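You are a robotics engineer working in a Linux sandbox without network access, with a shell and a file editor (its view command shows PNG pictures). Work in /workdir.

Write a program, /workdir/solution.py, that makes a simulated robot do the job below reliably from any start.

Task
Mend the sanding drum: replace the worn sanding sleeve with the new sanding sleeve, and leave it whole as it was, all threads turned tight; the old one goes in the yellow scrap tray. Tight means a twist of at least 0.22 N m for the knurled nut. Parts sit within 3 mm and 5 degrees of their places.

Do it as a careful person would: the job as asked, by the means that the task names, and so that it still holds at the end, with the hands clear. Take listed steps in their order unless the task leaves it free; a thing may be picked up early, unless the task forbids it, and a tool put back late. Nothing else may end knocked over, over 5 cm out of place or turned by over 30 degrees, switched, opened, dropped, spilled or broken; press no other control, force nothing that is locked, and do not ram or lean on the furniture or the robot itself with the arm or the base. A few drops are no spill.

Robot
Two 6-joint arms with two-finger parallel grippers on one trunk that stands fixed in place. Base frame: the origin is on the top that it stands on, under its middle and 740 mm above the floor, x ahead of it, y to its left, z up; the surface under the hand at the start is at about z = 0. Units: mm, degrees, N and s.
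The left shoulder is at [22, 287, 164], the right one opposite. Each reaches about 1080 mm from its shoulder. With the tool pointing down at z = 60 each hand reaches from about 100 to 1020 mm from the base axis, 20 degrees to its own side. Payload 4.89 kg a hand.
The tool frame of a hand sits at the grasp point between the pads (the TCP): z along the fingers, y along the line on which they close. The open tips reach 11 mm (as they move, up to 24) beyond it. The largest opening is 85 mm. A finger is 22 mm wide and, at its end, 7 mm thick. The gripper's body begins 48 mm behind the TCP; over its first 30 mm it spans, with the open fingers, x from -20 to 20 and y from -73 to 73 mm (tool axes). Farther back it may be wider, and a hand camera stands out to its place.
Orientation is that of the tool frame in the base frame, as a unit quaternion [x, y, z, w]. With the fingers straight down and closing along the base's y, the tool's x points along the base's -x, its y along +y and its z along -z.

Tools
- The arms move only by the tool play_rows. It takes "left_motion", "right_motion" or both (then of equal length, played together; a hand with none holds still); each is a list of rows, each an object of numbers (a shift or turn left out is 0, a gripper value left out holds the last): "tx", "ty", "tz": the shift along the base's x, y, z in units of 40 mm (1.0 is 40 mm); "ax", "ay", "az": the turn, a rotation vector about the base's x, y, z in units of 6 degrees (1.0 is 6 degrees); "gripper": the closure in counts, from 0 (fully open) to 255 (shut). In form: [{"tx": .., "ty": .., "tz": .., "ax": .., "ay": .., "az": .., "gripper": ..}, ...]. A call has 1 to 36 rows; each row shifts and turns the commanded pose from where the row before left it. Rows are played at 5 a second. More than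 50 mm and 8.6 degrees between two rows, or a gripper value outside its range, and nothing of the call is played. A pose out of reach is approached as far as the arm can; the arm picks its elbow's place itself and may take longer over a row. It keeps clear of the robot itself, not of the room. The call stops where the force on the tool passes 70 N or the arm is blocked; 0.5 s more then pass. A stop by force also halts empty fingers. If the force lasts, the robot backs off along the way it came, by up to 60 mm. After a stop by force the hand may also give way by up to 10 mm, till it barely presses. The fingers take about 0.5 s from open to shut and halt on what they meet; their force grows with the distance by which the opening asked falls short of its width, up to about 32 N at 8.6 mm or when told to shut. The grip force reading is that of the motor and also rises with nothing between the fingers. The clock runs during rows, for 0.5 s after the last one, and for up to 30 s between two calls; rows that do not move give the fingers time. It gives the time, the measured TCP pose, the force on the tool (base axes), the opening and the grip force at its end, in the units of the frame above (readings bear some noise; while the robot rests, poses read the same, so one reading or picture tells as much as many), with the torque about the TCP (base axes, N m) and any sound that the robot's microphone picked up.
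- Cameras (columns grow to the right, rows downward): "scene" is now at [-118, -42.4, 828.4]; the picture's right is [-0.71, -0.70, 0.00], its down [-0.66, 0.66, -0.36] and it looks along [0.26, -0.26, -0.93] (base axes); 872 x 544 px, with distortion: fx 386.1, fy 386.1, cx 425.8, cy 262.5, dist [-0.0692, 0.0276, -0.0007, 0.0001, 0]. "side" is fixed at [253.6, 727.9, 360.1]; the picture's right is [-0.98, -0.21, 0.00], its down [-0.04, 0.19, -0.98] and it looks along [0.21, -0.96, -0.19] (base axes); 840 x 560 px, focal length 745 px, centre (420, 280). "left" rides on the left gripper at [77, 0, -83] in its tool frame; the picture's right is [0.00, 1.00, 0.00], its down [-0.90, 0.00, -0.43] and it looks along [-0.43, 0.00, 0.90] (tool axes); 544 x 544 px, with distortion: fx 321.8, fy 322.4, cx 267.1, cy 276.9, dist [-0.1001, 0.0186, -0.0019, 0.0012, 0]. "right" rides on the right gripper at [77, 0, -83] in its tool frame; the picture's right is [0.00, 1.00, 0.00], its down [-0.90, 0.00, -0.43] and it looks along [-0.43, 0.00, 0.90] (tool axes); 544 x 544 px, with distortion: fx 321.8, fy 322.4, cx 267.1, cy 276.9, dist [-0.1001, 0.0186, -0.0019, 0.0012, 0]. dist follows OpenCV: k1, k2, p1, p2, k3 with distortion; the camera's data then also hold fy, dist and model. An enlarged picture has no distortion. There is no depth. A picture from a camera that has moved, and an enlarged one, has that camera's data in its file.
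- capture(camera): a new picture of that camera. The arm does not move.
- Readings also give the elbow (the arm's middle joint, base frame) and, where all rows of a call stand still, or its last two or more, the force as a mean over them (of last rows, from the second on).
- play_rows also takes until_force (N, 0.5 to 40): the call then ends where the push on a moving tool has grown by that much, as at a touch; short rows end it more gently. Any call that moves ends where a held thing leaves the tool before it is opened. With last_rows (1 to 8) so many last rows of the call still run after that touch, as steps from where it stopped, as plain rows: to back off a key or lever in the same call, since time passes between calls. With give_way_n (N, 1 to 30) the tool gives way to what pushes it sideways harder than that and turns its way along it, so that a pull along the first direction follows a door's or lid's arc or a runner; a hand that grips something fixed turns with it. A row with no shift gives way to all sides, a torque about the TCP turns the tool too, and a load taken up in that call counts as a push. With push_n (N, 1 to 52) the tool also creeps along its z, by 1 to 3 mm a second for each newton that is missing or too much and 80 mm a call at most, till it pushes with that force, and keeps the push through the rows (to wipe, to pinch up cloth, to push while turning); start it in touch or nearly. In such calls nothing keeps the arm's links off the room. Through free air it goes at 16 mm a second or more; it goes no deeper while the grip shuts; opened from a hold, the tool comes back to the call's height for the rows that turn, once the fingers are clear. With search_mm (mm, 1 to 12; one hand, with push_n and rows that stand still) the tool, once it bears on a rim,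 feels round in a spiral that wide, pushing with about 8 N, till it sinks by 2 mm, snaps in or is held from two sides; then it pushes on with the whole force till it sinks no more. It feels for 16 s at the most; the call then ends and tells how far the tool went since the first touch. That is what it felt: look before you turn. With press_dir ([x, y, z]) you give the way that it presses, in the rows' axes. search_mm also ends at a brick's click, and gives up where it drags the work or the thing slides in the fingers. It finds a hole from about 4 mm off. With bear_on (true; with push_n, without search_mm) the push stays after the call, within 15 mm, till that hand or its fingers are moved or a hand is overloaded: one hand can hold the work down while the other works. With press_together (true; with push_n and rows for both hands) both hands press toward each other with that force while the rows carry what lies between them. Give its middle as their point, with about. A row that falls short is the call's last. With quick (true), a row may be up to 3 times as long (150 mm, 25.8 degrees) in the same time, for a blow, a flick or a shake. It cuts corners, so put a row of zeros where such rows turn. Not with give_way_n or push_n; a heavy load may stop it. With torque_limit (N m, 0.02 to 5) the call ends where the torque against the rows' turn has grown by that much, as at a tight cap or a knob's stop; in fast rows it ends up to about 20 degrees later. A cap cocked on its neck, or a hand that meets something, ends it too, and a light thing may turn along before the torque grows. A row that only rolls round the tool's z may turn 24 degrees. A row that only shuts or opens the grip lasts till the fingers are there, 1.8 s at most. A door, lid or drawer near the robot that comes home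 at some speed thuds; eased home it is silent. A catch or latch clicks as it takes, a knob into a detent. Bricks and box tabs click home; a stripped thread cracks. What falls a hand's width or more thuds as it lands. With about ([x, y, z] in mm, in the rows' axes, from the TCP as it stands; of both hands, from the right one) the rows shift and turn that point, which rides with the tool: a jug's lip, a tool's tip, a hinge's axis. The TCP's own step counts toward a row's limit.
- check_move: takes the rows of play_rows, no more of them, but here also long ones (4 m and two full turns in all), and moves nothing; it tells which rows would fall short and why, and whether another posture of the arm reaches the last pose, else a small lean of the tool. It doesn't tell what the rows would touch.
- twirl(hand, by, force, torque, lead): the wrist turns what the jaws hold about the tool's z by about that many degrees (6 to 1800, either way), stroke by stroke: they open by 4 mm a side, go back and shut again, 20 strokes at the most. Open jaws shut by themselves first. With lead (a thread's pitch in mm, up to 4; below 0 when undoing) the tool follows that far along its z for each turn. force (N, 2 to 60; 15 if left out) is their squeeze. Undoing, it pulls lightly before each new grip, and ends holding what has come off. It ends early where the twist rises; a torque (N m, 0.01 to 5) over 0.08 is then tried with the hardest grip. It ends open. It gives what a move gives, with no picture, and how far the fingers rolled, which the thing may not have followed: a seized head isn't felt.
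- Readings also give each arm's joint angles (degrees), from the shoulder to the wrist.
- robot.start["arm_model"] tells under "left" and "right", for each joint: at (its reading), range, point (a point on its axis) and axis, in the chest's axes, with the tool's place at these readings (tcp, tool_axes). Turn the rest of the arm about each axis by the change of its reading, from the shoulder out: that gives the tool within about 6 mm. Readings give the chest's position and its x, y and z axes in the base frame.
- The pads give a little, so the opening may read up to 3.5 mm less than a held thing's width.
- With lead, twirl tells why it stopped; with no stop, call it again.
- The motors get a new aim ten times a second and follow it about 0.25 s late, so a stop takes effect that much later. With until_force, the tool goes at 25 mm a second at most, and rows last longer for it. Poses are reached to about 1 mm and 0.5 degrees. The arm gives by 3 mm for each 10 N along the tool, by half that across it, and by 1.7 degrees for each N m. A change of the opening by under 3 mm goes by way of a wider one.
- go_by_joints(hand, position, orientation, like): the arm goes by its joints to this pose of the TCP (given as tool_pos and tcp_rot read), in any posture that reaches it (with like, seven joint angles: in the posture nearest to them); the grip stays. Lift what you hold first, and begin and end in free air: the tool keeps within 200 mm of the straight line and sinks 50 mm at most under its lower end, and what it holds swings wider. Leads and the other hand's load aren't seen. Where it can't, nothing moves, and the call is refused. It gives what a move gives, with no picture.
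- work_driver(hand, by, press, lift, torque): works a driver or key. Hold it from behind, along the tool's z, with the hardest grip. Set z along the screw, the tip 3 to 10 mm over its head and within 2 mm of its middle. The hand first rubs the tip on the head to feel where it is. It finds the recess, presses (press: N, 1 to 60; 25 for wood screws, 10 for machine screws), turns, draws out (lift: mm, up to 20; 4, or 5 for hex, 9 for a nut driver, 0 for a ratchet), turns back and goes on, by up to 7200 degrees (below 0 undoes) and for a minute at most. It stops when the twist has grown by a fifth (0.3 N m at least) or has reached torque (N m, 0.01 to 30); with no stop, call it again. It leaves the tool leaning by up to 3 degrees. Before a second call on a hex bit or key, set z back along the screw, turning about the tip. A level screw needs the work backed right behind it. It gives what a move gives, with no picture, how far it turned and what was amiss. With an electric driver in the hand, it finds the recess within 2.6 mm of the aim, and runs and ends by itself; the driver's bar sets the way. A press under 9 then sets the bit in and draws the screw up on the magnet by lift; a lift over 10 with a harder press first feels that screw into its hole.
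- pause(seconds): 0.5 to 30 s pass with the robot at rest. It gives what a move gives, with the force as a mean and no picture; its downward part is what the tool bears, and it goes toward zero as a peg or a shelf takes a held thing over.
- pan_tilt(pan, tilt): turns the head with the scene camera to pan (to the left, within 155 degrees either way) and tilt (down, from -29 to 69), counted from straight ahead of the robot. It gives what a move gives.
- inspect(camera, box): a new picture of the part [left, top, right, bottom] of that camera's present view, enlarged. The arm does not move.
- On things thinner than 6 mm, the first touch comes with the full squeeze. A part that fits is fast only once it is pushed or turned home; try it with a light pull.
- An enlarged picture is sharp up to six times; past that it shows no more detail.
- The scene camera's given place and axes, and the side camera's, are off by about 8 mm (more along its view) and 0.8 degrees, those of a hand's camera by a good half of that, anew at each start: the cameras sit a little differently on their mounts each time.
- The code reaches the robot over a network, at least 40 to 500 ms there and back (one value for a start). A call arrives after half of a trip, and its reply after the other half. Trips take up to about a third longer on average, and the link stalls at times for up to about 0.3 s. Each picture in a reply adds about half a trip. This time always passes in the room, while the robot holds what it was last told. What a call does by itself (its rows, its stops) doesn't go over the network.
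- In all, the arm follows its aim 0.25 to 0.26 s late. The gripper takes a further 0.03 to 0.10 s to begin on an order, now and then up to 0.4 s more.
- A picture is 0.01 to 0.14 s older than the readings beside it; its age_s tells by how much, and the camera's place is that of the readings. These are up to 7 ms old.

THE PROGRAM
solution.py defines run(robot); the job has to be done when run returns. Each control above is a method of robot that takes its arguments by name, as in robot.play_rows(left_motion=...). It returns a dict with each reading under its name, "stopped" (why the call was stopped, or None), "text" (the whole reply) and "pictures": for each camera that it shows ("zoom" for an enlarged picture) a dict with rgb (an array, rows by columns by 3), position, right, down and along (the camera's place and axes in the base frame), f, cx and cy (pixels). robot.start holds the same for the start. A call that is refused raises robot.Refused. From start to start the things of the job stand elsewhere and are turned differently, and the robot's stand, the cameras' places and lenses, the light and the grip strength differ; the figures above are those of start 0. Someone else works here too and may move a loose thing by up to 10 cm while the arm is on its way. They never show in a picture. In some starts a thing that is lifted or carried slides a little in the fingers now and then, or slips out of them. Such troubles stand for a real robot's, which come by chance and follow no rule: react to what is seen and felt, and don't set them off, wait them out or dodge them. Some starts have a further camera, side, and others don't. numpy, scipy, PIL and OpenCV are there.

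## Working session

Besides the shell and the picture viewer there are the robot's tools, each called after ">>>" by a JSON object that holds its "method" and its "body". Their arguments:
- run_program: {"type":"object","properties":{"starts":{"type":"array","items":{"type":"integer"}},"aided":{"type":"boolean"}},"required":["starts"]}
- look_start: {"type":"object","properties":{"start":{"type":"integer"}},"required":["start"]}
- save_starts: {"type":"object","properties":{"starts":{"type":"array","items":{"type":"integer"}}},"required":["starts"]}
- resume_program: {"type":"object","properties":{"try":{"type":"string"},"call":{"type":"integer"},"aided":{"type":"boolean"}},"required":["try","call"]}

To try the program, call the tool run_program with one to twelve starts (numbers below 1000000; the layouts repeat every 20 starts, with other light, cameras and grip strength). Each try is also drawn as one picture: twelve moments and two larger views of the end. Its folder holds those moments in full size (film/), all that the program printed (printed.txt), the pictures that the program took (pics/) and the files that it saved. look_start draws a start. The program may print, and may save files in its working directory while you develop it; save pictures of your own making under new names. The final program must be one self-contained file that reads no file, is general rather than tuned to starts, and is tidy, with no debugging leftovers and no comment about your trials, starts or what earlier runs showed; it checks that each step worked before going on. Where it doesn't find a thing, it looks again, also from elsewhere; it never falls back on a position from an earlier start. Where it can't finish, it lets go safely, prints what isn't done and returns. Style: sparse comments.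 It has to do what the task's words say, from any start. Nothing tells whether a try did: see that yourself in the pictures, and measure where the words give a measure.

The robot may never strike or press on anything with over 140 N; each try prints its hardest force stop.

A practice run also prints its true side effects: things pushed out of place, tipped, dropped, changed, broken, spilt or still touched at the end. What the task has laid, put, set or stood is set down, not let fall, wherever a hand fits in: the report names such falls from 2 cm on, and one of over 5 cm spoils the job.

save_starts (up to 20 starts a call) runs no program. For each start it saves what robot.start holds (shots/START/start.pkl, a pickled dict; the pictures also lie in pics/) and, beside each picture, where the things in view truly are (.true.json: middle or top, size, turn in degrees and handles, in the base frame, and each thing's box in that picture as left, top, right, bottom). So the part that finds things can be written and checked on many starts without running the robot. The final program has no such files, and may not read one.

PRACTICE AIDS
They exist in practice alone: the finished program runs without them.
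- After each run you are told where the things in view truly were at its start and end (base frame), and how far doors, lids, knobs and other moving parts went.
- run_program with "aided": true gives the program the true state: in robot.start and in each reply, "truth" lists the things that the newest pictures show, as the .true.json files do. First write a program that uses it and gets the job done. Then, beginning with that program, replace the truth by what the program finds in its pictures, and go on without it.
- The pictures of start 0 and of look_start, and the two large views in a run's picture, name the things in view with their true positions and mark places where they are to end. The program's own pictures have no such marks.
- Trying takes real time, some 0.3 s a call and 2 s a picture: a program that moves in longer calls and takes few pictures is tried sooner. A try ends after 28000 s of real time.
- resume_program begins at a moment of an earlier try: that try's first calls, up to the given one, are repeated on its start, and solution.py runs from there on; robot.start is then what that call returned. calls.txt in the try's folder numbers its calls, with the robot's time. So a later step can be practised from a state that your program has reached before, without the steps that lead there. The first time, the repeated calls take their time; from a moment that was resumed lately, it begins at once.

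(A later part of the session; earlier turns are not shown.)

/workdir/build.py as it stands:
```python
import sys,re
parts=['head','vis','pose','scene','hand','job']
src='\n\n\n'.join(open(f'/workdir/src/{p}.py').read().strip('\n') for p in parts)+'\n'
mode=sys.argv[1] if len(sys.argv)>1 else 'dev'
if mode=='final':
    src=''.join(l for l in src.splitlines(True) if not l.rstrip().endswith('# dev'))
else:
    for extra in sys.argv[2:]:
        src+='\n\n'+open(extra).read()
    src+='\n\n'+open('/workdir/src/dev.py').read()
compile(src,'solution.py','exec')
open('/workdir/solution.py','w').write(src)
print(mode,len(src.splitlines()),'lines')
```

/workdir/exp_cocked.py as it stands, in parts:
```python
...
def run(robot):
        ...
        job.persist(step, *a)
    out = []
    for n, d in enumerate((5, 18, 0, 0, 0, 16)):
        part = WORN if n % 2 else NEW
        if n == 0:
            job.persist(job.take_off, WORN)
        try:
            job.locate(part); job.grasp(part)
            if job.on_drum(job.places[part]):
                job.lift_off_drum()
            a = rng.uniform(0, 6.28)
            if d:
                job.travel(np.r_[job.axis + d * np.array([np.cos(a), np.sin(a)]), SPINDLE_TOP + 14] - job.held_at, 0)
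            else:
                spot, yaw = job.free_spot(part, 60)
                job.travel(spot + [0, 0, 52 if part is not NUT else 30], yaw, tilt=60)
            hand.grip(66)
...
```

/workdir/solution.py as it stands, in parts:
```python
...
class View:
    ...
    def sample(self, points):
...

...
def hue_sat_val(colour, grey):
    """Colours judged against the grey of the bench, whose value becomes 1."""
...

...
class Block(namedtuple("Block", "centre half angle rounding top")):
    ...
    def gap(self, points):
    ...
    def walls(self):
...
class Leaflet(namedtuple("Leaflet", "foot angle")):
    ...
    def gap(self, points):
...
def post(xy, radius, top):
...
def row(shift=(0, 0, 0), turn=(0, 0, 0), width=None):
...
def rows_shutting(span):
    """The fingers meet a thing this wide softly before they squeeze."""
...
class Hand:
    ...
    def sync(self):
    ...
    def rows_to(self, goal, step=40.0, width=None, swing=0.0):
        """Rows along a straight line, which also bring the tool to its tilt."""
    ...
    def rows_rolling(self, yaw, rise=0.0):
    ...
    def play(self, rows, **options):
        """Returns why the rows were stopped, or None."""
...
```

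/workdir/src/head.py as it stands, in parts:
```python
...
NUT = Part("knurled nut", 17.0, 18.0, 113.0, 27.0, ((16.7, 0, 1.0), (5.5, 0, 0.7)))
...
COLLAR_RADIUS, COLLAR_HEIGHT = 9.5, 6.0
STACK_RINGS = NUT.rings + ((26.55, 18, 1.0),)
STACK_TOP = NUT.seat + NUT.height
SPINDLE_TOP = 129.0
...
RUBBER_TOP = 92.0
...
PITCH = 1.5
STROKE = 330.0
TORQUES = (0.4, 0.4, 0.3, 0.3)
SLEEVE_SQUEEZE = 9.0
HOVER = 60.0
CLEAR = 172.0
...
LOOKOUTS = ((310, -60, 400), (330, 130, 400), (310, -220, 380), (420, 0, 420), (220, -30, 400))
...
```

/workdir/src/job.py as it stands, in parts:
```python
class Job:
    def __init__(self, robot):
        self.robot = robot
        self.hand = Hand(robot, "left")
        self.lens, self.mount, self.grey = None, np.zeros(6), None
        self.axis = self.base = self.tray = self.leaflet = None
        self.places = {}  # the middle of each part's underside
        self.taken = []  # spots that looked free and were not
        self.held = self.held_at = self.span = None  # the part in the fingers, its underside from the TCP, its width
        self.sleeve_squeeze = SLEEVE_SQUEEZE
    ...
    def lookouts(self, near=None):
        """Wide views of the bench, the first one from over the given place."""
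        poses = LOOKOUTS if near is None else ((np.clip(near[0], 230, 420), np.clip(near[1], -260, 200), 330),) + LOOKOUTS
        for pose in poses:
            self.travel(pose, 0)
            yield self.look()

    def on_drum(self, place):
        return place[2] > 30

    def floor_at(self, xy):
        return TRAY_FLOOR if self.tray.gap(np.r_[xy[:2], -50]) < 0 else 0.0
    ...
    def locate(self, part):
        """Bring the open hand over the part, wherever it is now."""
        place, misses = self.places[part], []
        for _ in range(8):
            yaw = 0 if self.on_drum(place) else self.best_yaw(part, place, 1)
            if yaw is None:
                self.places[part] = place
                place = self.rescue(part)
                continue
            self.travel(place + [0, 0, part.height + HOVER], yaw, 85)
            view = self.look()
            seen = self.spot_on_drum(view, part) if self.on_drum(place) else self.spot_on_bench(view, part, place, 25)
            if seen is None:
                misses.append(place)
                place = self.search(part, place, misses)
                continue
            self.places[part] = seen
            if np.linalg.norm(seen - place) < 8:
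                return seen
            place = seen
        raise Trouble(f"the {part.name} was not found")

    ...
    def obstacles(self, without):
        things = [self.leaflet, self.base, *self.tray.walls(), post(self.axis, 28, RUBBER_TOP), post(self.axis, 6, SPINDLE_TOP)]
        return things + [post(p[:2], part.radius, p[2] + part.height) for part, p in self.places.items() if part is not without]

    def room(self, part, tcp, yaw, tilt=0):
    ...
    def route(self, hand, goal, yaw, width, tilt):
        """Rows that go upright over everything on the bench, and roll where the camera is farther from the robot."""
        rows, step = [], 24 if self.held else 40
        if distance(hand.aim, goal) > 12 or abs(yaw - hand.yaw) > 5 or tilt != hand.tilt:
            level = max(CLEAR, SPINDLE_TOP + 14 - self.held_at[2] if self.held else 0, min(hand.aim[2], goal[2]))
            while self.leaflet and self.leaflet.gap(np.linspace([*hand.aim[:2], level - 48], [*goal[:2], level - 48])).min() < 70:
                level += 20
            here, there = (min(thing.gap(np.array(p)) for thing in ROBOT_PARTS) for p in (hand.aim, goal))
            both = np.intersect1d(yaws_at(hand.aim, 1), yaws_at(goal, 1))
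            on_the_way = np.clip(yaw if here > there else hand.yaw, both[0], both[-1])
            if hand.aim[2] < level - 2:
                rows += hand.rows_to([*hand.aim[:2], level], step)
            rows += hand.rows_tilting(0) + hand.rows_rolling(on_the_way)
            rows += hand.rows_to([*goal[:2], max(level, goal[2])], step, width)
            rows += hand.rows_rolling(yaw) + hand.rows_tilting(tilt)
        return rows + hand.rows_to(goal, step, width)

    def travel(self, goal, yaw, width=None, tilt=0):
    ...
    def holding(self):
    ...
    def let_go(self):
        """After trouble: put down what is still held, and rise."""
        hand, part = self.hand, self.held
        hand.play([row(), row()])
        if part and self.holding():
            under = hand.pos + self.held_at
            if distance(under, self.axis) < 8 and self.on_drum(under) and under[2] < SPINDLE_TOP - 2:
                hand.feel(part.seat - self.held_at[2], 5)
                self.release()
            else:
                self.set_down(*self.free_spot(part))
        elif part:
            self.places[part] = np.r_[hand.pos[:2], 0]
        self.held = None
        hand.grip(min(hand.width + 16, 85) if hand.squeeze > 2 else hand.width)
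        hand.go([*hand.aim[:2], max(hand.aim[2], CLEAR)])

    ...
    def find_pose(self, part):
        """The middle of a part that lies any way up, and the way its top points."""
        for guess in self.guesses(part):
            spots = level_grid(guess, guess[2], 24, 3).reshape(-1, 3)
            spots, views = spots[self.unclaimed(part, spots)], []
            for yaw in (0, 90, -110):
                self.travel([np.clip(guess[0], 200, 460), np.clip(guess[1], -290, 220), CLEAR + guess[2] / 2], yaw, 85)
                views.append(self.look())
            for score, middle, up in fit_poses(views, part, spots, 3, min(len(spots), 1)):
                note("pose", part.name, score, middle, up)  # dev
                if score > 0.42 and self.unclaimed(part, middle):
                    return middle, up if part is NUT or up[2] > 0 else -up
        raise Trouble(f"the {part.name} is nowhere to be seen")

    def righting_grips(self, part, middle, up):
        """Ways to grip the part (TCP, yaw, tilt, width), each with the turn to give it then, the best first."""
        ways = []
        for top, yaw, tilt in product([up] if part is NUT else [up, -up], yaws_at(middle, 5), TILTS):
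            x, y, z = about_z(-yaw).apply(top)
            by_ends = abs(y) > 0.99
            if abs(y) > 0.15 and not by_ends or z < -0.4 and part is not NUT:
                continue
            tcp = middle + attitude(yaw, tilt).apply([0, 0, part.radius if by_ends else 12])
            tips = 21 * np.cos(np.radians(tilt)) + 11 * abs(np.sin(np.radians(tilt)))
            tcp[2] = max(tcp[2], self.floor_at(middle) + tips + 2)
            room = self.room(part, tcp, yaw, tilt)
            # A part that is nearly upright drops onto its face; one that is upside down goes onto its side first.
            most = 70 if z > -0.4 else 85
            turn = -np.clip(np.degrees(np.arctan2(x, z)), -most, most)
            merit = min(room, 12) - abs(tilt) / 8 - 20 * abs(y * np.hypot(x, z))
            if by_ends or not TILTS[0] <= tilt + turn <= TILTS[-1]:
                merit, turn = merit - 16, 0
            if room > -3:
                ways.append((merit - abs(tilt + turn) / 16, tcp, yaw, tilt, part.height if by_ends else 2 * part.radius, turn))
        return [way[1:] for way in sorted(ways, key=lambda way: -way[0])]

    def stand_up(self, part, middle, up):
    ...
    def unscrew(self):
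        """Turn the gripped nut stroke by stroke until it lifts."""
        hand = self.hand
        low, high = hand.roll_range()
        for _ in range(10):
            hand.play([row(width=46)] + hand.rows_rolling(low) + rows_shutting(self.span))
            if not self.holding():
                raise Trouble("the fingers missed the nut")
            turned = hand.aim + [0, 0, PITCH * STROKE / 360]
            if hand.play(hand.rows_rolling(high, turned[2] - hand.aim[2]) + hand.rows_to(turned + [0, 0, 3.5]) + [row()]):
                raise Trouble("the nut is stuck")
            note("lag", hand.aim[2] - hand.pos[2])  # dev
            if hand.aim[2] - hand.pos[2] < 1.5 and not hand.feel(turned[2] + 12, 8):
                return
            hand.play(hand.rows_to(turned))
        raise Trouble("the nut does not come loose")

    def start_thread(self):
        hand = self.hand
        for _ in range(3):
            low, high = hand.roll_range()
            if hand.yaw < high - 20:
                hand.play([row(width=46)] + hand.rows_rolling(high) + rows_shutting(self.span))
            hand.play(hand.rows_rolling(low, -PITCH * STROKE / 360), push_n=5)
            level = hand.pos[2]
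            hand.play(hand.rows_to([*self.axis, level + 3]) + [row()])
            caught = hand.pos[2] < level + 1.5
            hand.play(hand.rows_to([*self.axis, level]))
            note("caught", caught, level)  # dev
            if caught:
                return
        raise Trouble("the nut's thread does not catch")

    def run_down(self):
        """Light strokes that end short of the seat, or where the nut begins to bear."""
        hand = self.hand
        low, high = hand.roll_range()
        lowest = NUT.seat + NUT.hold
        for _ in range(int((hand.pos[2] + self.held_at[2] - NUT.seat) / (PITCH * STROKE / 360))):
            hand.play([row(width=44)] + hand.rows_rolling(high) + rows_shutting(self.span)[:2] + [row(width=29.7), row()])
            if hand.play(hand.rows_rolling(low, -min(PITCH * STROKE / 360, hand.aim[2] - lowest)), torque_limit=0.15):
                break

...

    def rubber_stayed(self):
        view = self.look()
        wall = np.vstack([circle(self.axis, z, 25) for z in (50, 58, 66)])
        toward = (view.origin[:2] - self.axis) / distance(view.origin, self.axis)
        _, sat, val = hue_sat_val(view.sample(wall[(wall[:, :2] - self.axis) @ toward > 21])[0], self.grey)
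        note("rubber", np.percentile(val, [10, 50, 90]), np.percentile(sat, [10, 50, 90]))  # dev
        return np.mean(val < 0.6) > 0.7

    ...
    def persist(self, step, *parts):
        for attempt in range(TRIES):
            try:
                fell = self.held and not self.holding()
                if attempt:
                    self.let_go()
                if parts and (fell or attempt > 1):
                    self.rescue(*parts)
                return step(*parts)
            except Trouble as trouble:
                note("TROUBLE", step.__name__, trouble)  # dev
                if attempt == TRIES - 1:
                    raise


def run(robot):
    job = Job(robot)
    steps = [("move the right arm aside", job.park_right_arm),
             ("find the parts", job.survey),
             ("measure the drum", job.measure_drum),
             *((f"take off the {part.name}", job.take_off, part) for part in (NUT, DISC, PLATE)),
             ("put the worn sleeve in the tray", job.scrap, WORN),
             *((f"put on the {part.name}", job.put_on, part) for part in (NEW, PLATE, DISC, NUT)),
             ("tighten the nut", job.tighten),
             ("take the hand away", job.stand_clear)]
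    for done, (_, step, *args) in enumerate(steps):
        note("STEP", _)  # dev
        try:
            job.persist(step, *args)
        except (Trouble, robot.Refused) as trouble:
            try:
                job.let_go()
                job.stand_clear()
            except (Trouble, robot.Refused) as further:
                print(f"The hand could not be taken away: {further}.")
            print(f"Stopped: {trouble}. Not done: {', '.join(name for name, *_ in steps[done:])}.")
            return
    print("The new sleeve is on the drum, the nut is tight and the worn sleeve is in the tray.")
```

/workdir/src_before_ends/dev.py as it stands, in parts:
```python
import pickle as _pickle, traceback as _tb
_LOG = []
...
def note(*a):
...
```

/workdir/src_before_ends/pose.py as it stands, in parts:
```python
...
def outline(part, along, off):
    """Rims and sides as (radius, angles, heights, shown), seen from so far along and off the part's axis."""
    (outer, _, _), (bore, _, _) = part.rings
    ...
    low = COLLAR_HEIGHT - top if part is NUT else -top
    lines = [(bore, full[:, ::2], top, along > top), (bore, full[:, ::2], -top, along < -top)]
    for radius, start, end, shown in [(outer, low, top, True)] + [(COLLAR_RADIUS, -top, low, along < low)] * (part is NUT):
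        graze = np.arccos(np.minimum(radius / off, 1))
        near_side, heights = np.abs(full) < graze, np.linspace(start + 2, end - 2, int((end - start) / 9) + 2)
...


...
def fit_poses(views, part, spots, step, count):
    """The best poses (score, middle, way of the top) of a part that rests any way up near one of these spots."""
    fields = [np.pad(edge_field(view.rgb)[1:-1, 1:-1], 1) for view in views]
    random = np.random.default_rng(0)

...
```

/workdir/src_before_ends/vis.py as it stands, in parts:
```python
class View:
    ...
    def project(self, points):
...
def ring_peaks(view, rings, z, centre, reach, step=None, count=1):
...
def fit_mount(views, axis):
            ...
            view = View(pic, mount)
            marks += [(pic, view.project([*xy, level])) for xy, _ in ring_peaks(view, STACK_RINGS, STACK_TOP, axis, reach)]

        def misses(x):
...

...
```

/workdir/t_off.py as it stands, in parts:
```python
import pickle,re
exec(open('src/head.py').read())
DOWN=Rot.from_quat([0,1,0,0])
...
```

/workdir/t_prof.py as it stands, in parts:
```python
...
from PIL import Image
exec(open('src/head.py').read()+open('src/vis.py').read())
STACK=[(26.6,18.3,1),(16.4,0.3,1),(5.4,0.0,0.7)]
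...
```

```bash
cd /workdir; python3 - <<'E'
def sub(path, pairs):
    s=open(path).read()
    for a,b in pairs:
        assert s.count(a)==1,(path,a)
        s=s.replace(a,b)
    open(path,'w').write(s)
sub('src/vis.py',[('''            marks += [(pic, view.project([*xy, level])) for xy, _ in ring_peaks(view, STACK_RINGS, STACK_TOP, axis, reach)]
''','''            for xy, _ in ring_peaks(view, STACK_RINGS, STACK_TOP, axis, reach):
                marks.append((pic, view.project([*xy, level])))
''')])
sub('src/pose.py',[('''    for radius, start, end, shown in [(outer, low, top, True)] + [(COLLAR_RADIUS, -top, low, along < low)] * (part is NUT):
''','''    cylinders = [(outer, low, top, True)]
    if part is NUT:
        cylinders.append((COLLAR_RADIUS, -top, low, along < low))
    for radius, start, end, shown in cylinders:
'''),
('''    fields = [np.pad(''','''    if not len(spots):
        return []
    fields = [np.pad(''')])
sub('src/job.py',[
('''        poses = LOOKOUTS if near is None else ((np.clip(near[0], 230, 420), np.clip(near[1], -260, 200), 330),) + LOOKOUTS
        for pose in poses:
''','''        first = [] if near is None else [(*np.clip(near[:2], (230, -260), (420, 200)), 330)]
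        for pose in (*first, *LOOKOUTS):
'''),
('''        things = [self.leaflet, self.base, *self.tray.walls(), post(self.axis, 28, RUBBER_TOP), post(self.axis, 6, SPINDLE_TOP)]
        return things + [post(p[:2], part.radius, p[2] + part.height) for part, p in self.places.items() if part is not without]
''','''        drum = [self.base, post(self.axis, 28, RUBBER_TOP), post(self.axis, 6, SPINDLE_TOP)]
        parts = [post(place[:2], part.radius, place[2] + part.height)
                 for part, place in self.places.items() if part is not without]
        return [self.leaflet, *self.tray.walls(), *drum, *parts]
'''),
('''            while self.leaflet and self.leaflet.gap(np.linspace([*hand.aim[:2], level - 48], [*goal[:2], level - 48])).min() < 70:
''','''            line = np.linspace([*hand.aim[:2], -48], [*goal[:2], -48])
            while self.leaflet and self.leaflet.gap(line + [0, 0, level]).min() < 70:
'''),
('''            if room > -3:
                ways.append((merit - abs(tilt + turn) / 16, tcp, yaw, tilt, part.height if by_ends else 2 * part.radius, turn))
''','''            if room > -3:
                span = part.height if by_ends else 2 * part.radius
                ways.append((merit - abs(tilt + turn) / 16, tcp, yaw, tilt, span, turn))
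'''),
('''            if hand.play(hand.rows_rolling(high, turned[2] - hand.aim[2]) + hand.rows_to(turned + [0, 0, 3.5]) + [row()]):
''','''            stroke = hand.rows_rolling(high, STROKE_LEAD) + hand.rows_to(turned + [0, 0, 3.5])
            if hand.play(stroke + [row()]):
'''),
('turned = hand.aim + [0, 0, PITCH * STROKE / 360]','turned = hand.aim + [0, 0, STROKE_LEAD]'),
('hand.rows_rolling(low, -PITCH * STROKE / 360)','hand.rows_rolling(low, -STROKE_LEAD)'),
('/ (PITCH * STROKE / 360))):','/ STROKE_LEAD)):'),
('''            hand.play([row(width=44)] + hand.rows_rolling(high) + rows_shutting(self.span)[:2] + [row(width=29.7), row()])
            if hand.play(hand.rows_rolling(low, -min(PITCH * STROKE / 360, hand.aim[2] - lowest)), torque_limit=0.15):
''','''            hand.play([row(width=44)] + hand.rows_rolling(high) + light_grip)
            if hand.play(hand.rows_rolling(low, -min(STROKE_LEAD, hand.aim[2] - lowest)), torque_limit=0.15):
'''),
('''        lowest = NUT.seat + NUT.hold
''','''        lowest = NUT.seat + NUT.hold
        light_grip = rows_shutting(self.span)[:2] + [row(width=29.7), row()]
'''),
('fit_poses(views, part, spots, 3, min(len(spots), 1))','fit_poses(views, part, spots, 3, 1)'),
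('''                self.travel([np.clip(guess[0], 200, 460), np.clip(guess[1], -290, 220), CLEAR + guess[2] / 2], yaw, 85)''',
'''                self.travel([*np.clip(guess[:2], (200, -290), (460, 220)), CLEAR + guess[2] / 2], yaw, 85)'''),
('''        hand.play([row(), row()])
        if part and self.holding():
''','''        hand.play([row(), row()])
        hand.sync()
        if part and self.holding():
'''),
('''            except Trouble as trouble:
                note("TROUBLE", step.__name__, trouble)  # dev
''','''            except (Trouble, self.robot.Refused):
                note("TROUBLE", step.__name__, _sys.exc_info()[1])  # dev
'''),
('''        except (Trouble, robot.Refused) as trouble:
            try:
''','''        except Exception as trouble:
            note("CRASH", _tb.format_exc())  # dev
            try:
'''),
])
sub('src/head.py',[('STROKE = 330.0\n','STROKE = 330.0\nSTROKE_LEAD = PITCH * STROKE / 360\n')])
sub('src/dev.py',[('import pickle as _pickle, traceback as _tb','import pickle as _pickle, traceback as _tb, sys as _sys')])
E
python3 build.py final; awk 'length>120{print FNR": "$0}' solution.py
python3 - <<'E'
import ast,collections,re
src=open('/workdir/solution.py').read(); t=ast.parse(src)
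names=collections.Counter(re.findall(r'[A-Za-z_]\w*',src))
defs=set()
for n in ast.walk(t):
    if isinstance(n,(ast.FunctionDef,ast.ClassDef)): defs.add(n.name)
    if isinstance(n,ast.Name) and isinstance(n.ctx,ast.Store): defs.add(n.id)
    if isinstance(n,ast.alias): defs.add(n.asname or n.name)
    if isinstance(n,ast.Attribute) and isinstance(n.ctx,ast.Store): defs.add(n.attr)
print('once:',[d for d in defs if names[d]<2])
for f in ast.walk(t):
    if isinstance(f,ast.FunctionDef):
        st={n.id for n in ast.walk(f) if isinstance(n,ast.Name) and isinstance(n.ctx,ast.Store)}|{a.arg for a in f.args.args}
        ld={n.id for n in ast.walk(f) if isinstance(n,ast.Name) and isinstance(n.ctx,ast.Load)}
        if st-ld-{'_'}: print(f.name,st-ld-{'_'})
E
grep -nE "note\(|keep\(|truth|dev|open\(" solution.py
```

```text
final 1089 lines
once: ['run']
on_drum {'self'}
rubber_stayed {'sat'}
```

```bash
cd /workdir; python3 - <<'E'
s=open('src/job.py').read()
a='''        _, sat, val = hue_sat_val(view.sample(wall[(wall[:, :2] - self.axis) @ toward > 21])[0], self.grey)
        note("rubber", np.percentile(val, [10, 50, 90]), np.percentile(sat, [10, 50, 90]))  # dev
'''
assert a in s
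s=s.replace(a,'''        _, _, val = hue_sat_val(view.sample(wall[(wall[:, :2] - self.axis) @ toward > 21])[0], self.grey)
''')
a='''    def on_drum(self, place):
        return place[2] > 30

'''
assert a in s
s=s.replace(a,'').replace('self.on_drum(','on_drum(')
s=s.replace('class Job:\n','''def on_drum(place):
    return place[2] > 30


class Job:
''',1)
s=s.replace('''    def rubber_stayed(self):
''','''    def rubber_stayed(self):
        """Whether the dark rubber drum shows under the lifted sleeve."""
''')
open('src/job.py','w').write(s)
E
sed -i 's/job.on_drum(/on_drum(/g' exp*.py
python3 build.py final; sed -n '/^def on_drum/,/# Finding room/p' solution.py; sed -n '/    def persist/,$p' solution.py
```

```text
final 1091 lines
def on_drum(place):
    return place[2] > 30


class Job:
    def __init__(self, robot):
        self.robot = robot
        self.hand = Hand(robot, "left")
        self.lens, self.mount, self.grey = None, np.zeros(6), None
        self.axis = self.base = self.tray = self.leaflet = None
        self.places = {}  # the middle of each part's underside
        self.taken = []  # spots that looked free and were not
        self.held = self.held_at = self.span = None  # the part in the fingers, its underside from the TCP, its width
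        self.sleeve_squeeze = SLEEVE_SQUEEZE

    # Seeing

    def look(self):
        pic = dict(self.robot.capture(camera="left")["pictures"]["left"])
        if self.lens is None:
            self.lens = self.hand.rot.inv().apply(pic["position"] - self.hand.pos)
        # The tool's own reading gives the camera's place in the frame that the arm moves in.
        pic["position"] = self.hand.pos + self.hand.rot.apply(self.lens)
        return View(pic, self.mount)

    def lookouts(self, near=None):
        """Wide views of the bench, the first one from over the given place."""
        first = [] if near is None else [(*np.clip(near[:2], (230, -260), (420, 200)), 330)]
        for pose in (*first, *LOOKOUTS):
            self.travel(pose, 0)
            yield self.look()

    def floor_at(self, xy):
        return TRAY_FLOOR if self.tray.gap(np.r_[xy[:2], -50]) < 0 else 0.0

    def unclaimed(self, part, spots):
        known = [self.axis] + [place[:2] for other, place in self.places.items() if other is not part]
        apart = np.linalg.norm(spots[..., None, :2] - known, axis=-1).min(-1) > 20
        return (apart & (self.leaflet.gap(spots) > 5)) | (spots[..., 2] > 60)

    def spot_on_bench(self, view, part, near, reach, unless=()):
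        top = self.floor_at(near) + part.height
        for xy, score in ring_peaks(view, part.rings, top, near[:2], reach, count=6):
            place = np.r_[xy, self.floor_at(xy)]
            hidden = post(self.axis, 18, STACK_TOP).gap(np.linspace(view.origin, [*xy, top], 100)).min() < 0
            free = not hidden and self.unclaimed(part, place) and all(distance(xy, p) > 20 for p in unless)
            if score > LEAST_SCORE and free and looks_like(view, self.grey, part, xy, top):
                return place
        return None

    def spot_on_drum(self, view, part, least=LEAST_SCORE):
        tops = part.height + np.arange(part.seat - 5, SPINDLE_TOP + 3, 0.75)
        top, score = ring_height(view, part.rings, self.axis, tops)
        under = top - part.height
        if score > least and under > part.seat - 2.5 and looks_like(view, self.grey, part, self.axis, top):
            return np.r_[self.axis, part.seat if under < part.seat + 4.6 else under]
        return None

    def search(self, part, last, unless):
        for view in self.lookouts(last):
            place = self.spot_on_bench(view, part, view.origin + [80, 0, 0], 250, unless)
            if place is not None:
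                return place
        raise Trouble(f"the {part.name} is nowhere to be seen")

    def locate(self, part):
        """Bring the open hand over the part, wherever it is now."""
        place, misses = self.places[part], []
        for _ in range(8):
            yaw = 0 if on_drum(place) else self.best_yaw(part, place, 1)
            if yaw is None:
                self.places[part] = place
                place = self.rescue(part)
                continue
            self.travel(place + [0, 0, part.height + HOVER], yaw, 85)
            view = self.look()
            seen = self.spot_on_drum(view, part) if on_drum(place) else self.spot_on_bench(view, part, place, 25)
            if seen is None:
                misses.append(place)
                place = self.search(part, place, misses)
                continue
            self.places[part] = seen
            if np.linalg.norm(seen - place) < 8:
                return seen
            place = seen
        raise Trouble(f"the {part.name} was not found")

    def locate_tray(self):
        for view in self.lookouts(self.tray.centre):
            tray = find_tray(view, self.grey)
            if tray:
                self.tray = tray
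                return
        raise Trouble("the scrap tray is nowhere to be seen")

    def check_hold(self):
        """See that the part still sits in the fingers as it was gripped."""
        part = self.held
        under = self.hand.pos + self.held_at
        found = ring_peaks(self.look(), part.rings, under[2] + part.height, under[:2], 8)
        if not self.holding():
            raise Trouble(f"the {part.name} is not in the fingers")
        if not found or found[0][1] < LEAST_SCORE or distance(found[0][0], under) > 3:
            raise Trouble(f"the {part.name} has slid in the fingers")

    # Finding room
    def persist(self, step, *parts):
        for attempt in range(TRIES):
            try:
                fell = self.held and not self.holding()
                if attempt:
                    self.let_go()
                if parts and (fell or attempt > 1):
                    self.rescue(*parts)
                return step(*parts)
            except (Trouble, self.robot.Refused):
                if attempt == TRIES - 1:
                    raise


def run(robot):
    job = Job(robot)
    steps = [("move the right arm aside", job.park_right_arm),
             ("find the parts", job.survey),
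             ("measure the drum", job.measure_drum),
             *((f"take off the {part.name}", job.take_off, part) for part in (NUT, DISC, PLATE)),
             ("put the worn sleeve in the tray", job.scrap, WORN),
             *((f"put on the {part.name}", job.put_on, part) for part in (NEW, PLATE, DISC, NUT)),
             ("tighten the nut", job.tighten),
             ("take the hand away", job.stand_clear)]
    for done, (_, step, *args) in enumerate(steps):
        try:
            job.persist(step, *args)
        except Exception as trouble:
            try:
                job.let_go()
                job.stand_clear()
            except (Trouble, robot.Refused) as further:
                print(f"The hand could not be taken away: {further}.")
            print(f"Stopped: {trouble}. Not done: {', '.join(name for name, *_ in steps[done:])}.")
            return
    print("The new sleeve is on the drum, the nut is tight and the worn sleeve is in the tray.")
```

```bash
cd /workdir; cp solution.py final_v1.py; md5sum solution.py
```

```text
92785f2a562b0963a12ec489564677d3  solution.py
```

>>> {"method": "run_program", "body": {"starts": [1000,1021,1042,1063,1084,1105,1126,1147,1168,1189,1210,1231]}}

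```text
start 1000: the program ran to its end; ended at 461 s after 220 calls; force stops 0; side effects: none; picture: runs/029_start1000/film.png
truly, at the start (base frame, mm): new sanding sleeve middle [213.0, -61.0, 25.0], turned 165.0 degrees; pressure plate middle [250.0, 32.0, 97.0], turned -90.0 degrees; guide disc middle [250.0, 32.0, 107.0], turned -90.0 degrees; knurled nut middle [250.0, 32.0, 122.0], turned -90.0 degrees; worn sanding sleeve middle [250.0, 32.0, 67.0], turned -90.0 degrees; drum scrap top [270.0, -268.0, 4.0], turned -90.0 degrees; leaflet middle [441.0, -12.0, 133.0], turned -91.0 degrees
truly, at the end (base frame, mm): new sanding sleeve middle [250.0, 33.0, 67.0], turned 119.0 degrees; pressure plate middle [250.0, 32.0, 96.0], turned -90.0 degrees; guide disc middle [250.0, 32.0, 107.0], turned -90.0 degrees; knurled nut middle [250.0, 32.0, 122.0], turned 30.0 degrees; worn sanding sleeve middle [271.0, -270.0, 29.0], turned -91.0 degrees; drum scrap top [270.0, -268.0, 4.0], turned -90.0 degrees; leaflet middle [441.0, -12.0, 133.0], turned -91.0 degrees; yellow scrap tray middle [270.0, -268.0, 15.0], turned -90.0 degrees
The new sleeve is on the drum, the nut is tight and the worn sleeve is in the tray.

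start 1021: the program ran to its end; ended at 744 s after 626 calls; force stops 0; side effects: none; picture: runs/029_start1021/film.png
truly, at the start (base frame, mm): new sanding sleeve middle [351.0, -24.0, 25.0], turned 33.0 degrees; pressure plate middle [350.0, 82.0, 97.0], turned -90.0 degrees; guide disc middle [350.0, 82.0, 107.0], turned -90.0 degrees; knurled nut middle [350.0, 82.0, 122.0], turned -90.0 degrees; worn sanding sleeve middle [350.0, 82.0, 67.0], turned -90.0 degrees; drum scrap top [370.0, -218.0, 4.0], turned -90.0 degrees; leaflet middle [570.0, 149.0, 133.0], turned -85.0 degrees; yellow scrap tray middle [370.0, -218.0, 15.0], turned -90.0 degrees
truly, at the end (base frame, mm): rubber drum middle [350.0, 82.0, 67.0], turned -92.0 degrees; new sanding sleeve middle [350.0, 82.0, 67.0], turned -27.0 degrees; pressure plate middle [350.0, 82.0, 97.0], turned -90.0 degrees; guide disc middle [243.0, 278.0, 6.0], turned -88.0 degrees; knurled nut middle [230.0, 20.0, 9.0], turned -74.0 degrees; worn sanding sleeve middle [370.0, -218.0, 29.0], turned -90.0 degrees; drum scrap top [370.0, -218.0, 4.0], turned -90.0 degrees; leaflet middle [570.0, 149.0, 133.0], turned -85.0 degrees
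Stopped: the fingers cannot get at the guide disc. Not done: put on the guide disc, put on the knurled nut, tighten the nut, take the hand away.

start 1042: the program ran to its end; ended at 549 s after 218 calls; force stops 0; side effects: none; picture: runs/029_start1042/film.png
truly, at the start (base frame, mm): new sanding sleeve middle [390.0, -116.0, 25.0], turned -114.0 degrees; pressure plate middle [350.0, 32.0, 97.0], turned -90.0 degrees; guide disc middle [350.0, 32.0, 107.0], turned -90.0 degrees; knurled nut middle [350.0, 32.0, 122.0], turned -90.0 degrees; worn sanding sleeve middle [350.0, 32.0, 67.0], turned -90.0 degrees; drum scrap top [370.0, -268.0, 4.0], turned -90.0 degrees; leaflet middle [577.0, -2.0, 133.0], turned -88.0 degrees; yellow scrap tray middle [370.0, -268.0, 15.0], turned -90.0 degrees
truly, at the end (base frame, mm): new sanding sleeve middle [350.0, 32.0, 67.0], turned -115.0 degrees; pressure plate middle [350.0, 32.0, 96.0], turned -90.0 degrees; guide disc middle [350.0, 32.0, 107.0], turned -90.0 degrees; knurled nut middle [350.0, 32.0, 122.0], turned -41.0 degrees; worn sanding sleeve middle [371.0, -270.0, 29.0], turned -90.0 degrees; drum scrap top [370.0, -268.0, 4.0], turned -90.0 degrees; leaflet middle [577.0, -2.0, 133.0], turned -88.0 degrees; yellow scrap tray middle [370.0, -268.0, 15.0], turned -90.0 degrees
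The new sleeve is on the drum, the nut is tight and the worn sleeve is in the tray.

start 1063: the program ran to its end; ended at 551 s after 217 calls; force stops 0; side effects: none; picture: runs/029_start1063/film.png
truly, at the start (base frame, mm): new sanding sleeve middle [418.0, -66.0, 25.0], turned 157.0 degrees; pressure plate middle [350.0, 32.0, 97.0], turned -90.0 degrees; guide disc middle [350.0, 32.0, 107.0], turned -90.0 degrees; knurled nut middle [350.0, 32.0, 122.0], turned -90.0 degrees; worn sanding sleeve middle [350.0, 32.0, 67.0], turned -90.0 degrees; drum scrap top [332.0, -208.0, 4.0], turned 122.0 degrees; leaflet middle [591.0, 79.0, 133.0], turned -92.0 degrees; yellow scrap tray middle [332.0, -208.0, 15.0], turned 122.0 degrees
truly, at the end (base frame, mm): new sanding sleeve middle [350.0, 31.0, 67.0], turned 155.0 degrees; pressure plate middle [350.0, 32.0, 96.0], turned -90.0 degrees; guide disc middle [350.0, 32.0, 107.0], turned -90.0 degrees; knurled nut middle [350.0, 32.0, 122.0], turned 33.0 degrees; worn sanding sleeve middle [333.0, -209.0, 29.0], turned -62.0 degrees; drum scrap top [332.0, -208.0, 4.0], turned 122.0 degrees; leaflet middle [591.0, 79.0, 133.0], turned -92.0 degrees; yellow scrap tray middle [332.0, -208.0, 15.0], turned 122.0 degrees
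The new sleeve is on the drum, the nut is tight and the worn sleeve is in the tray.

start 1084: the program ran to its end; ended at 602 s after 295 calls; force stops 0; side effects: none; picture: runs/029_start1084/film.png
truly, at the start (base frame, mm): new sanding sleeve middle [241.0, -184.0, 25.0], turned 172.0 degrees; pressure plate middle [350.0, -18.0, 97.0], turned -90.0 degrees; guide disc middle [350.0, -18.0, 107.0], turned -90.0 degrees; knurled nut middle [350.0, -18.0, 122.0], turned -90.0 degrees; worn sanding sleeve middle [350.0, -18.0, 67.0], turned -90.0 degrees; drum scrap top [370.0, -318.0, 4.0], turned -90.0 degrees; leaflet middle [578.0, 49.0, 133.0], turned -88.0 degrees; yellow scrap tray middle [370.0, -318.0, 15.0], turned -90.0 degrees
truly, at the end (base frame, mm): new sanding sleeve middle [350.0, -18.0, 67.0], turned 171.0 degrees; pressure plate middle [350.0, -18.0, 96.0], turned -75.0 degrees; guide disc middle [350.0, -18.0, 107.0], turned -95.0 degrees; knurled nut middle [350.0, -18.0, 122.0], turned 29.0 degrees; worn sanding sleeve middle [370.0, -320.0, 29.0], turned -90.0 degrees; drum scrap top [370.0, -318.0, 4.0], turned -90.0 degrees; leaflet middle [578.0, 49.0, 133.0], turned -88.0 degrees; yellow scrap tray middle [370.0, -318.0, 15.0], turned -90.0 degrees
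The new sleeve is on the drum, the nut is tight and the worn sleeve is in the tray.

start 1105: the program ran to its end; ended at 524 s after 212 calls; force stops 0; side effects: none; picture: runs/029_start1105/film.png
truly, at the start (base frame, mm): new sanding sleeve middle [357.0, -66.0, 25.0], turned 127.0 degrees; pressure plate middle [300.0, 82.0, 97.0], turned -90.0 degrees; guide disc middle [300.0, 82.0, 107.0], turned -90.0 degrees; knurled nut middle [300.0, 82.0, 122.0], turned -90.0 degrees; worn sanding sleeve middle [300.0, 82.0, 67.0], turned -90.0 degrees; drum scrap top [320.0, -218.0, 4.0], turned -90.0 degrees; leaflet middle [561.0, 157.0, 133.0], turned -89.0 degrees; yellow scrap tray middle [320.0, -218.0, 15.0], turned -90.0 degrees
truly, at the end (base frame, mm): new sanding sleeve middle [300.0, 82.0, 67.0], turned 127.0 degrees; pressure plate middle [300.0, 82.0, 96.0], turned -95.0 degrees; guide disc middle [300.0, 82.0, 107.0], turned -90.0 degrees; knurled nut middle [300.0, 82.0, 122.0], turned 25.0 degrees; worn sanding sleeve middle [320.0, -219.0, 29.0], turned -90.0 degrees; drum scrap top [320.0, -218.0, 4.0], turned -90.0 degrees; leaflet middle [561.0, 157.0, 133.0], turned -89.0 degrees; yellow scrap tray middle [320.0, -218.0, 15.0], turned -90.0 degrees
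The new sleeve is on the drum, the nut is tight and the worn sleeve is in the tray.

start 1126: the program ran to its end; ended at 496 s after 218 calls; force stops 0; side effects: none; picture: runs/029_start1126/film.png
truly, at the start (base frame, mm): new sanding sleeve middle [306.0, -83.0, 25.0], turned -76.0 degrees; pressure plate middle [300.0, 82.0, 97.0], turned -90.0 degrees; guide disc middle [300.0, 82.0, 107.0], turned -90.0 degrees; knurled nut middle [300.0, 82.0, 122.0], turned -90.0 degrees; worn sanding sleeve middle [300.0, 82.0, 67.0], turned -90.0 degrees; drum scrap top [320.0, -218.0, 4.0], turned -90.0 degrees; leaflet middle [492.0, 117.0, 133.0], turned -90.0 degrees; yellow scrap tray middle [320.0, -218.0, 15.0], turned -90.0 degrees
truly, at the end (base frame, mm): new sanding sleeve middle [300.0, 82.0, 67.0], turned -80.0 degrees; pressure plate middle [300.0, 82.0, 96.0], turned -90.0 degrees; guide disc middle [300.0, 82.0, 107.0], turned -90.0 degrees; knurled nut middle [300.0, 82.0, 122.0], turned 26.0 degrees; worn sanding sleeve middle [321.0, -221.0, 29.0], turned -90.0 degrees; drum scrap top [320.0, -218.0, 4.0], turned -90.0 degrees; leaflet middle [492.0, 117.0, 133.0], turned -90.0 degrees; yellow scrap tray middle [320.0, -218.0, 15.0], turned -90.0 degrees
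The new sleeve is on the drum, the nut is tight and the worn sleeve is in the tray.

start 1147: the program ran to its end; ended at 509 s after 212 calls; force stops 0; side effects: none; picture: runs/029_start1147/film.png
truly, at the start (base frame, mm): new sanding sleeve middle [191.0, -25.0, 25.0], turned -59.0 degrees; pressure plate middle [300.0, 82.0, 97.0], turned -90.0 degrees; guide disc middle [300.0, 82.0, 107.0], turned -90.0 degrees; knurled nut middle [300.0, 82.0, 122.0], turned -90.0 degrees; worn sanding sleeve middle [300.0, 82.0, 67.0], turned -90.0 degrees; drum scrap top [332.0, -117.0, 4.0], turned 111.0 degrees; leaflet middle [551.0, 97.0, 133.0], turned -89.0 degrees; yellow scrap tray middle [332.0, -117.0, 15.0], turned 111.0 degrees
truly, at the end (base frame, mm): new sanding sleeve middle [300.0, 82.0, 67.0], turned -81.0 degrees; pressure plate middle [300.0, 82.0, 96.0], turned -95.0 degrees; guide disc middle [300.0, 82.0, 107.0], turned -90.0 degrees; knurled nut middle [300.0, 82.0, 122.0], turned 27.0 degrees; worn sanding sleeve middle [331.0, -118.0, 29.0], turned -90.0 degrees; drum scrap top [332.0, -117.0, 4.0], turned 111.0 degrees; leaflet middle [551.0, 97.0, 133.0], turned -89.0 degrees; yellow scrap tray middle [332.0, -117.0, 15.0], turned 111.0 degrees
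The new sleeve is on the drum, the nut is tight and the worn sleeve is in the tray.

start 1168: the program ran to its end; ended at 489 s after 226 calls; force stops 0; side effects: none; picture: runs/029_start1168/film.png
truly, at the start (base frame, mm): new sanding sleeve middle [188.0, -118.0, 25.0], turned 101.0 degrees; pressure plate middle [200.0, 32.0, 97.0], turned -90.0 degrees; guide disc middle [200.0, 32.0, 107.0], turned -90.0 degrees; knurled nut middle [200.0, 32.0, 122.0], turned -90.0 degrees; worn sanding sleeve middle [200.0, 32.0, 67.0], turned -90.0 degrees; drum scrap top [220.0, -268.0, 4.0], turned -90.0 degrees; leaflet middle [437.0, 140.0, 133.0], turned -96.0 degrees
truly, at the end (base frame, mm): new sanding sleeve middle [200.0, 32.0, 67.0], turned 99.0 degrees; pressure plate middle [200.0, 32.0, 96.0], turned -87.0 degrees; guide disc middle [200.0, 32.0, 107.0], turned -90.0 degrees; knurled nut middle [200.0, 32.0, 122.0], turned 38.0 degrees; worn sanding sleeve middle [222.0, -268.0, 29.0], turned -92.0 degrees; drum scrap top [220.0, -268.0, 4.0], turned -90.0 degrees; leaflet middle [437.0, 140.0, 133.0], turned -96.0 degrees; yellow scrap tray middle [220.0, -268.0, 15.0], turned -90.0 degrees
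The new sleeve is on the drum, the nut is tight and the worn sleeve is in the tray.

start 1189: the program ran to its end; ended at 618 s after 245 calls; force stops 0; side effects: none; picture: runs/029_start1189/film.png
truly, at the start (base frame, mm): new sanding sleeve middle [378.0, 153.0, 25.0], turned 62.0 degrees; pressure plate middle [350.0, 32.0, 97.0], turned -90.0 degrees; guide disc middle [350.0, 32.0, 107.0], turned -90.0 degrees; knurled nut middle [350.0, 32.0, 122.0], turned -90.0 degrees; worn sanding sleeve middle [350.0, 32.0, 67.0], turned -90.0 degrees; drum scrap top [259.0, -161.0, 4.0], turned -108.0 degrees; leaflet middle [592.0, 33.0, 133.0], turned -85.0 degrees
truly, at the end (base frame, mm): new sanding sleeve middle [350.0, 32.0, 67.0], turned 81.0 degrees; pressure plate middle [350.0, 32.0, 96.0], turned -89.0 degrees; guide disc middle [350.0, 32.0, 107.0], turned -90.0 degrees; knurled nut middle [350.0, 32.0, 122.0], turned 22.0 degrees; worn sanding sleeve middle [259.0, -162.0, 29.0], turned -105.0 degrees; drum scrap top [259.0, -161.0, 4.0], turned -108.0 degrees; leaflet middle [592.0, 33.0, 133.0], turned -85.0 degrees; yellow scrap tray middle [259.0, -161.0, 15.0], turned -108.0 degrees
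The new sleeve is on the drum, the nut is tight and the worn sleeve is in the tray.

start 1210: the program ran to its end; ended at 493 s after 233 calls; force stops 0; side effects: none; picture: runs/029_start1210/film.png
truly, at the start (base frame, mm): new sanding sleeve middle [290.0, -48.0, 25.0], turned 66.0 degrees; pressure plate middle [300.0, 82.0, 97.0], turned -90.0 degrees; guide disc middle [300.0, 82.0, 107.0], turned -90.0 degrees; knurled nut middle [300.0, 82.0, 122.0], turned -90.0 degrees; worn sanding sleeve middle [300.0, 82.0, 67.0], turned -90.0 degrees; drum scrap top [320.0, -218.0, 4.0], turned -90.0 degrees; leaflet middle [503.0, 177.0, 133.0], turned -89.0 degrees; yellow scrap tray middle [320.0, -218.0, 15.0], turned -90.0 degrees
truly, at the end (base frame, mm): new sanding sleeve middle [300.0, 82.0, 67.0], turned 63.0 degrees; pressure plate middle [300.0, 82.0, 96.0], turned -90.0 degrees; guide disc middle [300.0, 82.0, 107.0], turned -90.0 degrees; knurled nut middle [300.0, 82.0, 122.0], turned -2.0 degrees; worn sanding sleeve middle [322.0, -219.0, 29.0], turned -84.0 degrees; drum scrap top [320.0, -218.0, 4.0], turned -90.0 degrees; leaflet middle [503.0, 177.0, 133.0], turned -89.0 degrees; yellow scrap tray middle [320.0, -218.0, 15.0], turned -90.0 degrees
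The new sleeve is on the drum, the nut is tight and the worn sleeve is in the tray.

start 1231: the program ran to its end; ended at 633 s after 285 calls; force stops 0; side effects: none; picture: runs/029_start1231/film.png
truly, at the start (base frame, mm): new sanding sleeve middle [185.0, 50.0, 25.0], turned -125.0 degrees; pressure plate middle [300.0, 82.0, 97.0], turned -90.0 degrees; guide disc middle [300.0, 82.0, 107.0], turned -90.0 degrees; knurled nut middle [300.0, 82.0, 122.0], turned -90.0 degrees; worn sanding sleeve middle [300.0, 82.0, 67.0], turned -90.0 degrees; drum scrap top [320.0, -218.0, 4.0], turned -90.0 degrees; leaflet middle [541.0, 114.0, 133.0], turned -96.0 degrees; yellow scrap tray middle [320.0, -218.0, 15.0], turned -90.0 degrees
truly, at the end (base frame, mm): new sanding sleeve middle [300.0, 82.0, 67.0], turned -96.0 degrees; pressure plate middle [300.0, 82.0, 96.0], turned -103.0 degrees; guide disc middle [300.0, 82.0, 107.0], turned -125.0 degrees; knurled nut middle [300.0, 82.0, 122.0], turned 25.0 degrees; worn sanding sleeve middle [321.0, -220.0, 29.0], turned -90.0 degrees; drum scrap top [320.0, -218.0, 4.0], turned -90.0 degrees; leaflet middle [541.0, 114.0, 133.0], turned -96.0 degrees; yellow scrap tray middle [320.0, -218.0, 15.0], turned -90.0 degrees
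The new sleeve is on the drum, the nut is tight and the worn sleeve is in the tray.
```

```bash
cd /workdir; ls runs/029_start1021 runs/029_start1021/pics | head -20; wc -l runs/029_start1021/calls.txt; grep -vn "check_move" runs/029_start1021/calls.txt | sed -n 140,175p | cut -c1-230; grep -c "left the tool" runs/029_start1021/calls.txt
```

```text
runs/029_start1021:
calls.txt
film
film.png
pics
printed.txt
solution.py

runs/029_start1021/pics:
000_left.json
000_left.png
000_right.json
000_right.png
000_scene.json
000_scene.png
000_side.json
000_side.png
007_left.json
007_left.png
010_left.json
626 runs/029_start1021/calls.txt
151:151 360.4 s capture
173:173 373.2 s play_rows
174:174 373.7 s capture
175:175 377.9 s play_rows
176:176 378.3 s capture
177:177 381.5 s play_rows
178:178 381.9 s capture
179:179 386.1 s play_rows
180:180 386.6 s capture
242:242 426.8 s play_rows
243:243 427.9 s play_rows
244:244 429.5 s play_rows
266:266 442.8 s play_rows
267:267 443.2 s capture
268:268 447.7 s play_rows
269:269 448.1 s capture
270:270 451.3 s play_rows
271:271 451.8 s capture
272:272 455.9 s play_rows
273:273 456.4 s capture
335:335 498.3 s play_rows
336:336 499.5 s play_rows
337:337 501.0 s play_rows
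338:338 505.0 s play_rows
339:339 505.4 s capture
340:340 509.7 s play_rows
341:341 510.1 s capture
342:342 513.3 s play_rows
343:343 513.8 s capture
344:344 518.0 s play_rows
345:345 518.4 s capture
407:407 558.4 s play_rows
408:408 559.5 s play_rows
409:409 561.1 s play_rows
410:410 565.0 s play_rows
411:411 565.5 s capture
0
```

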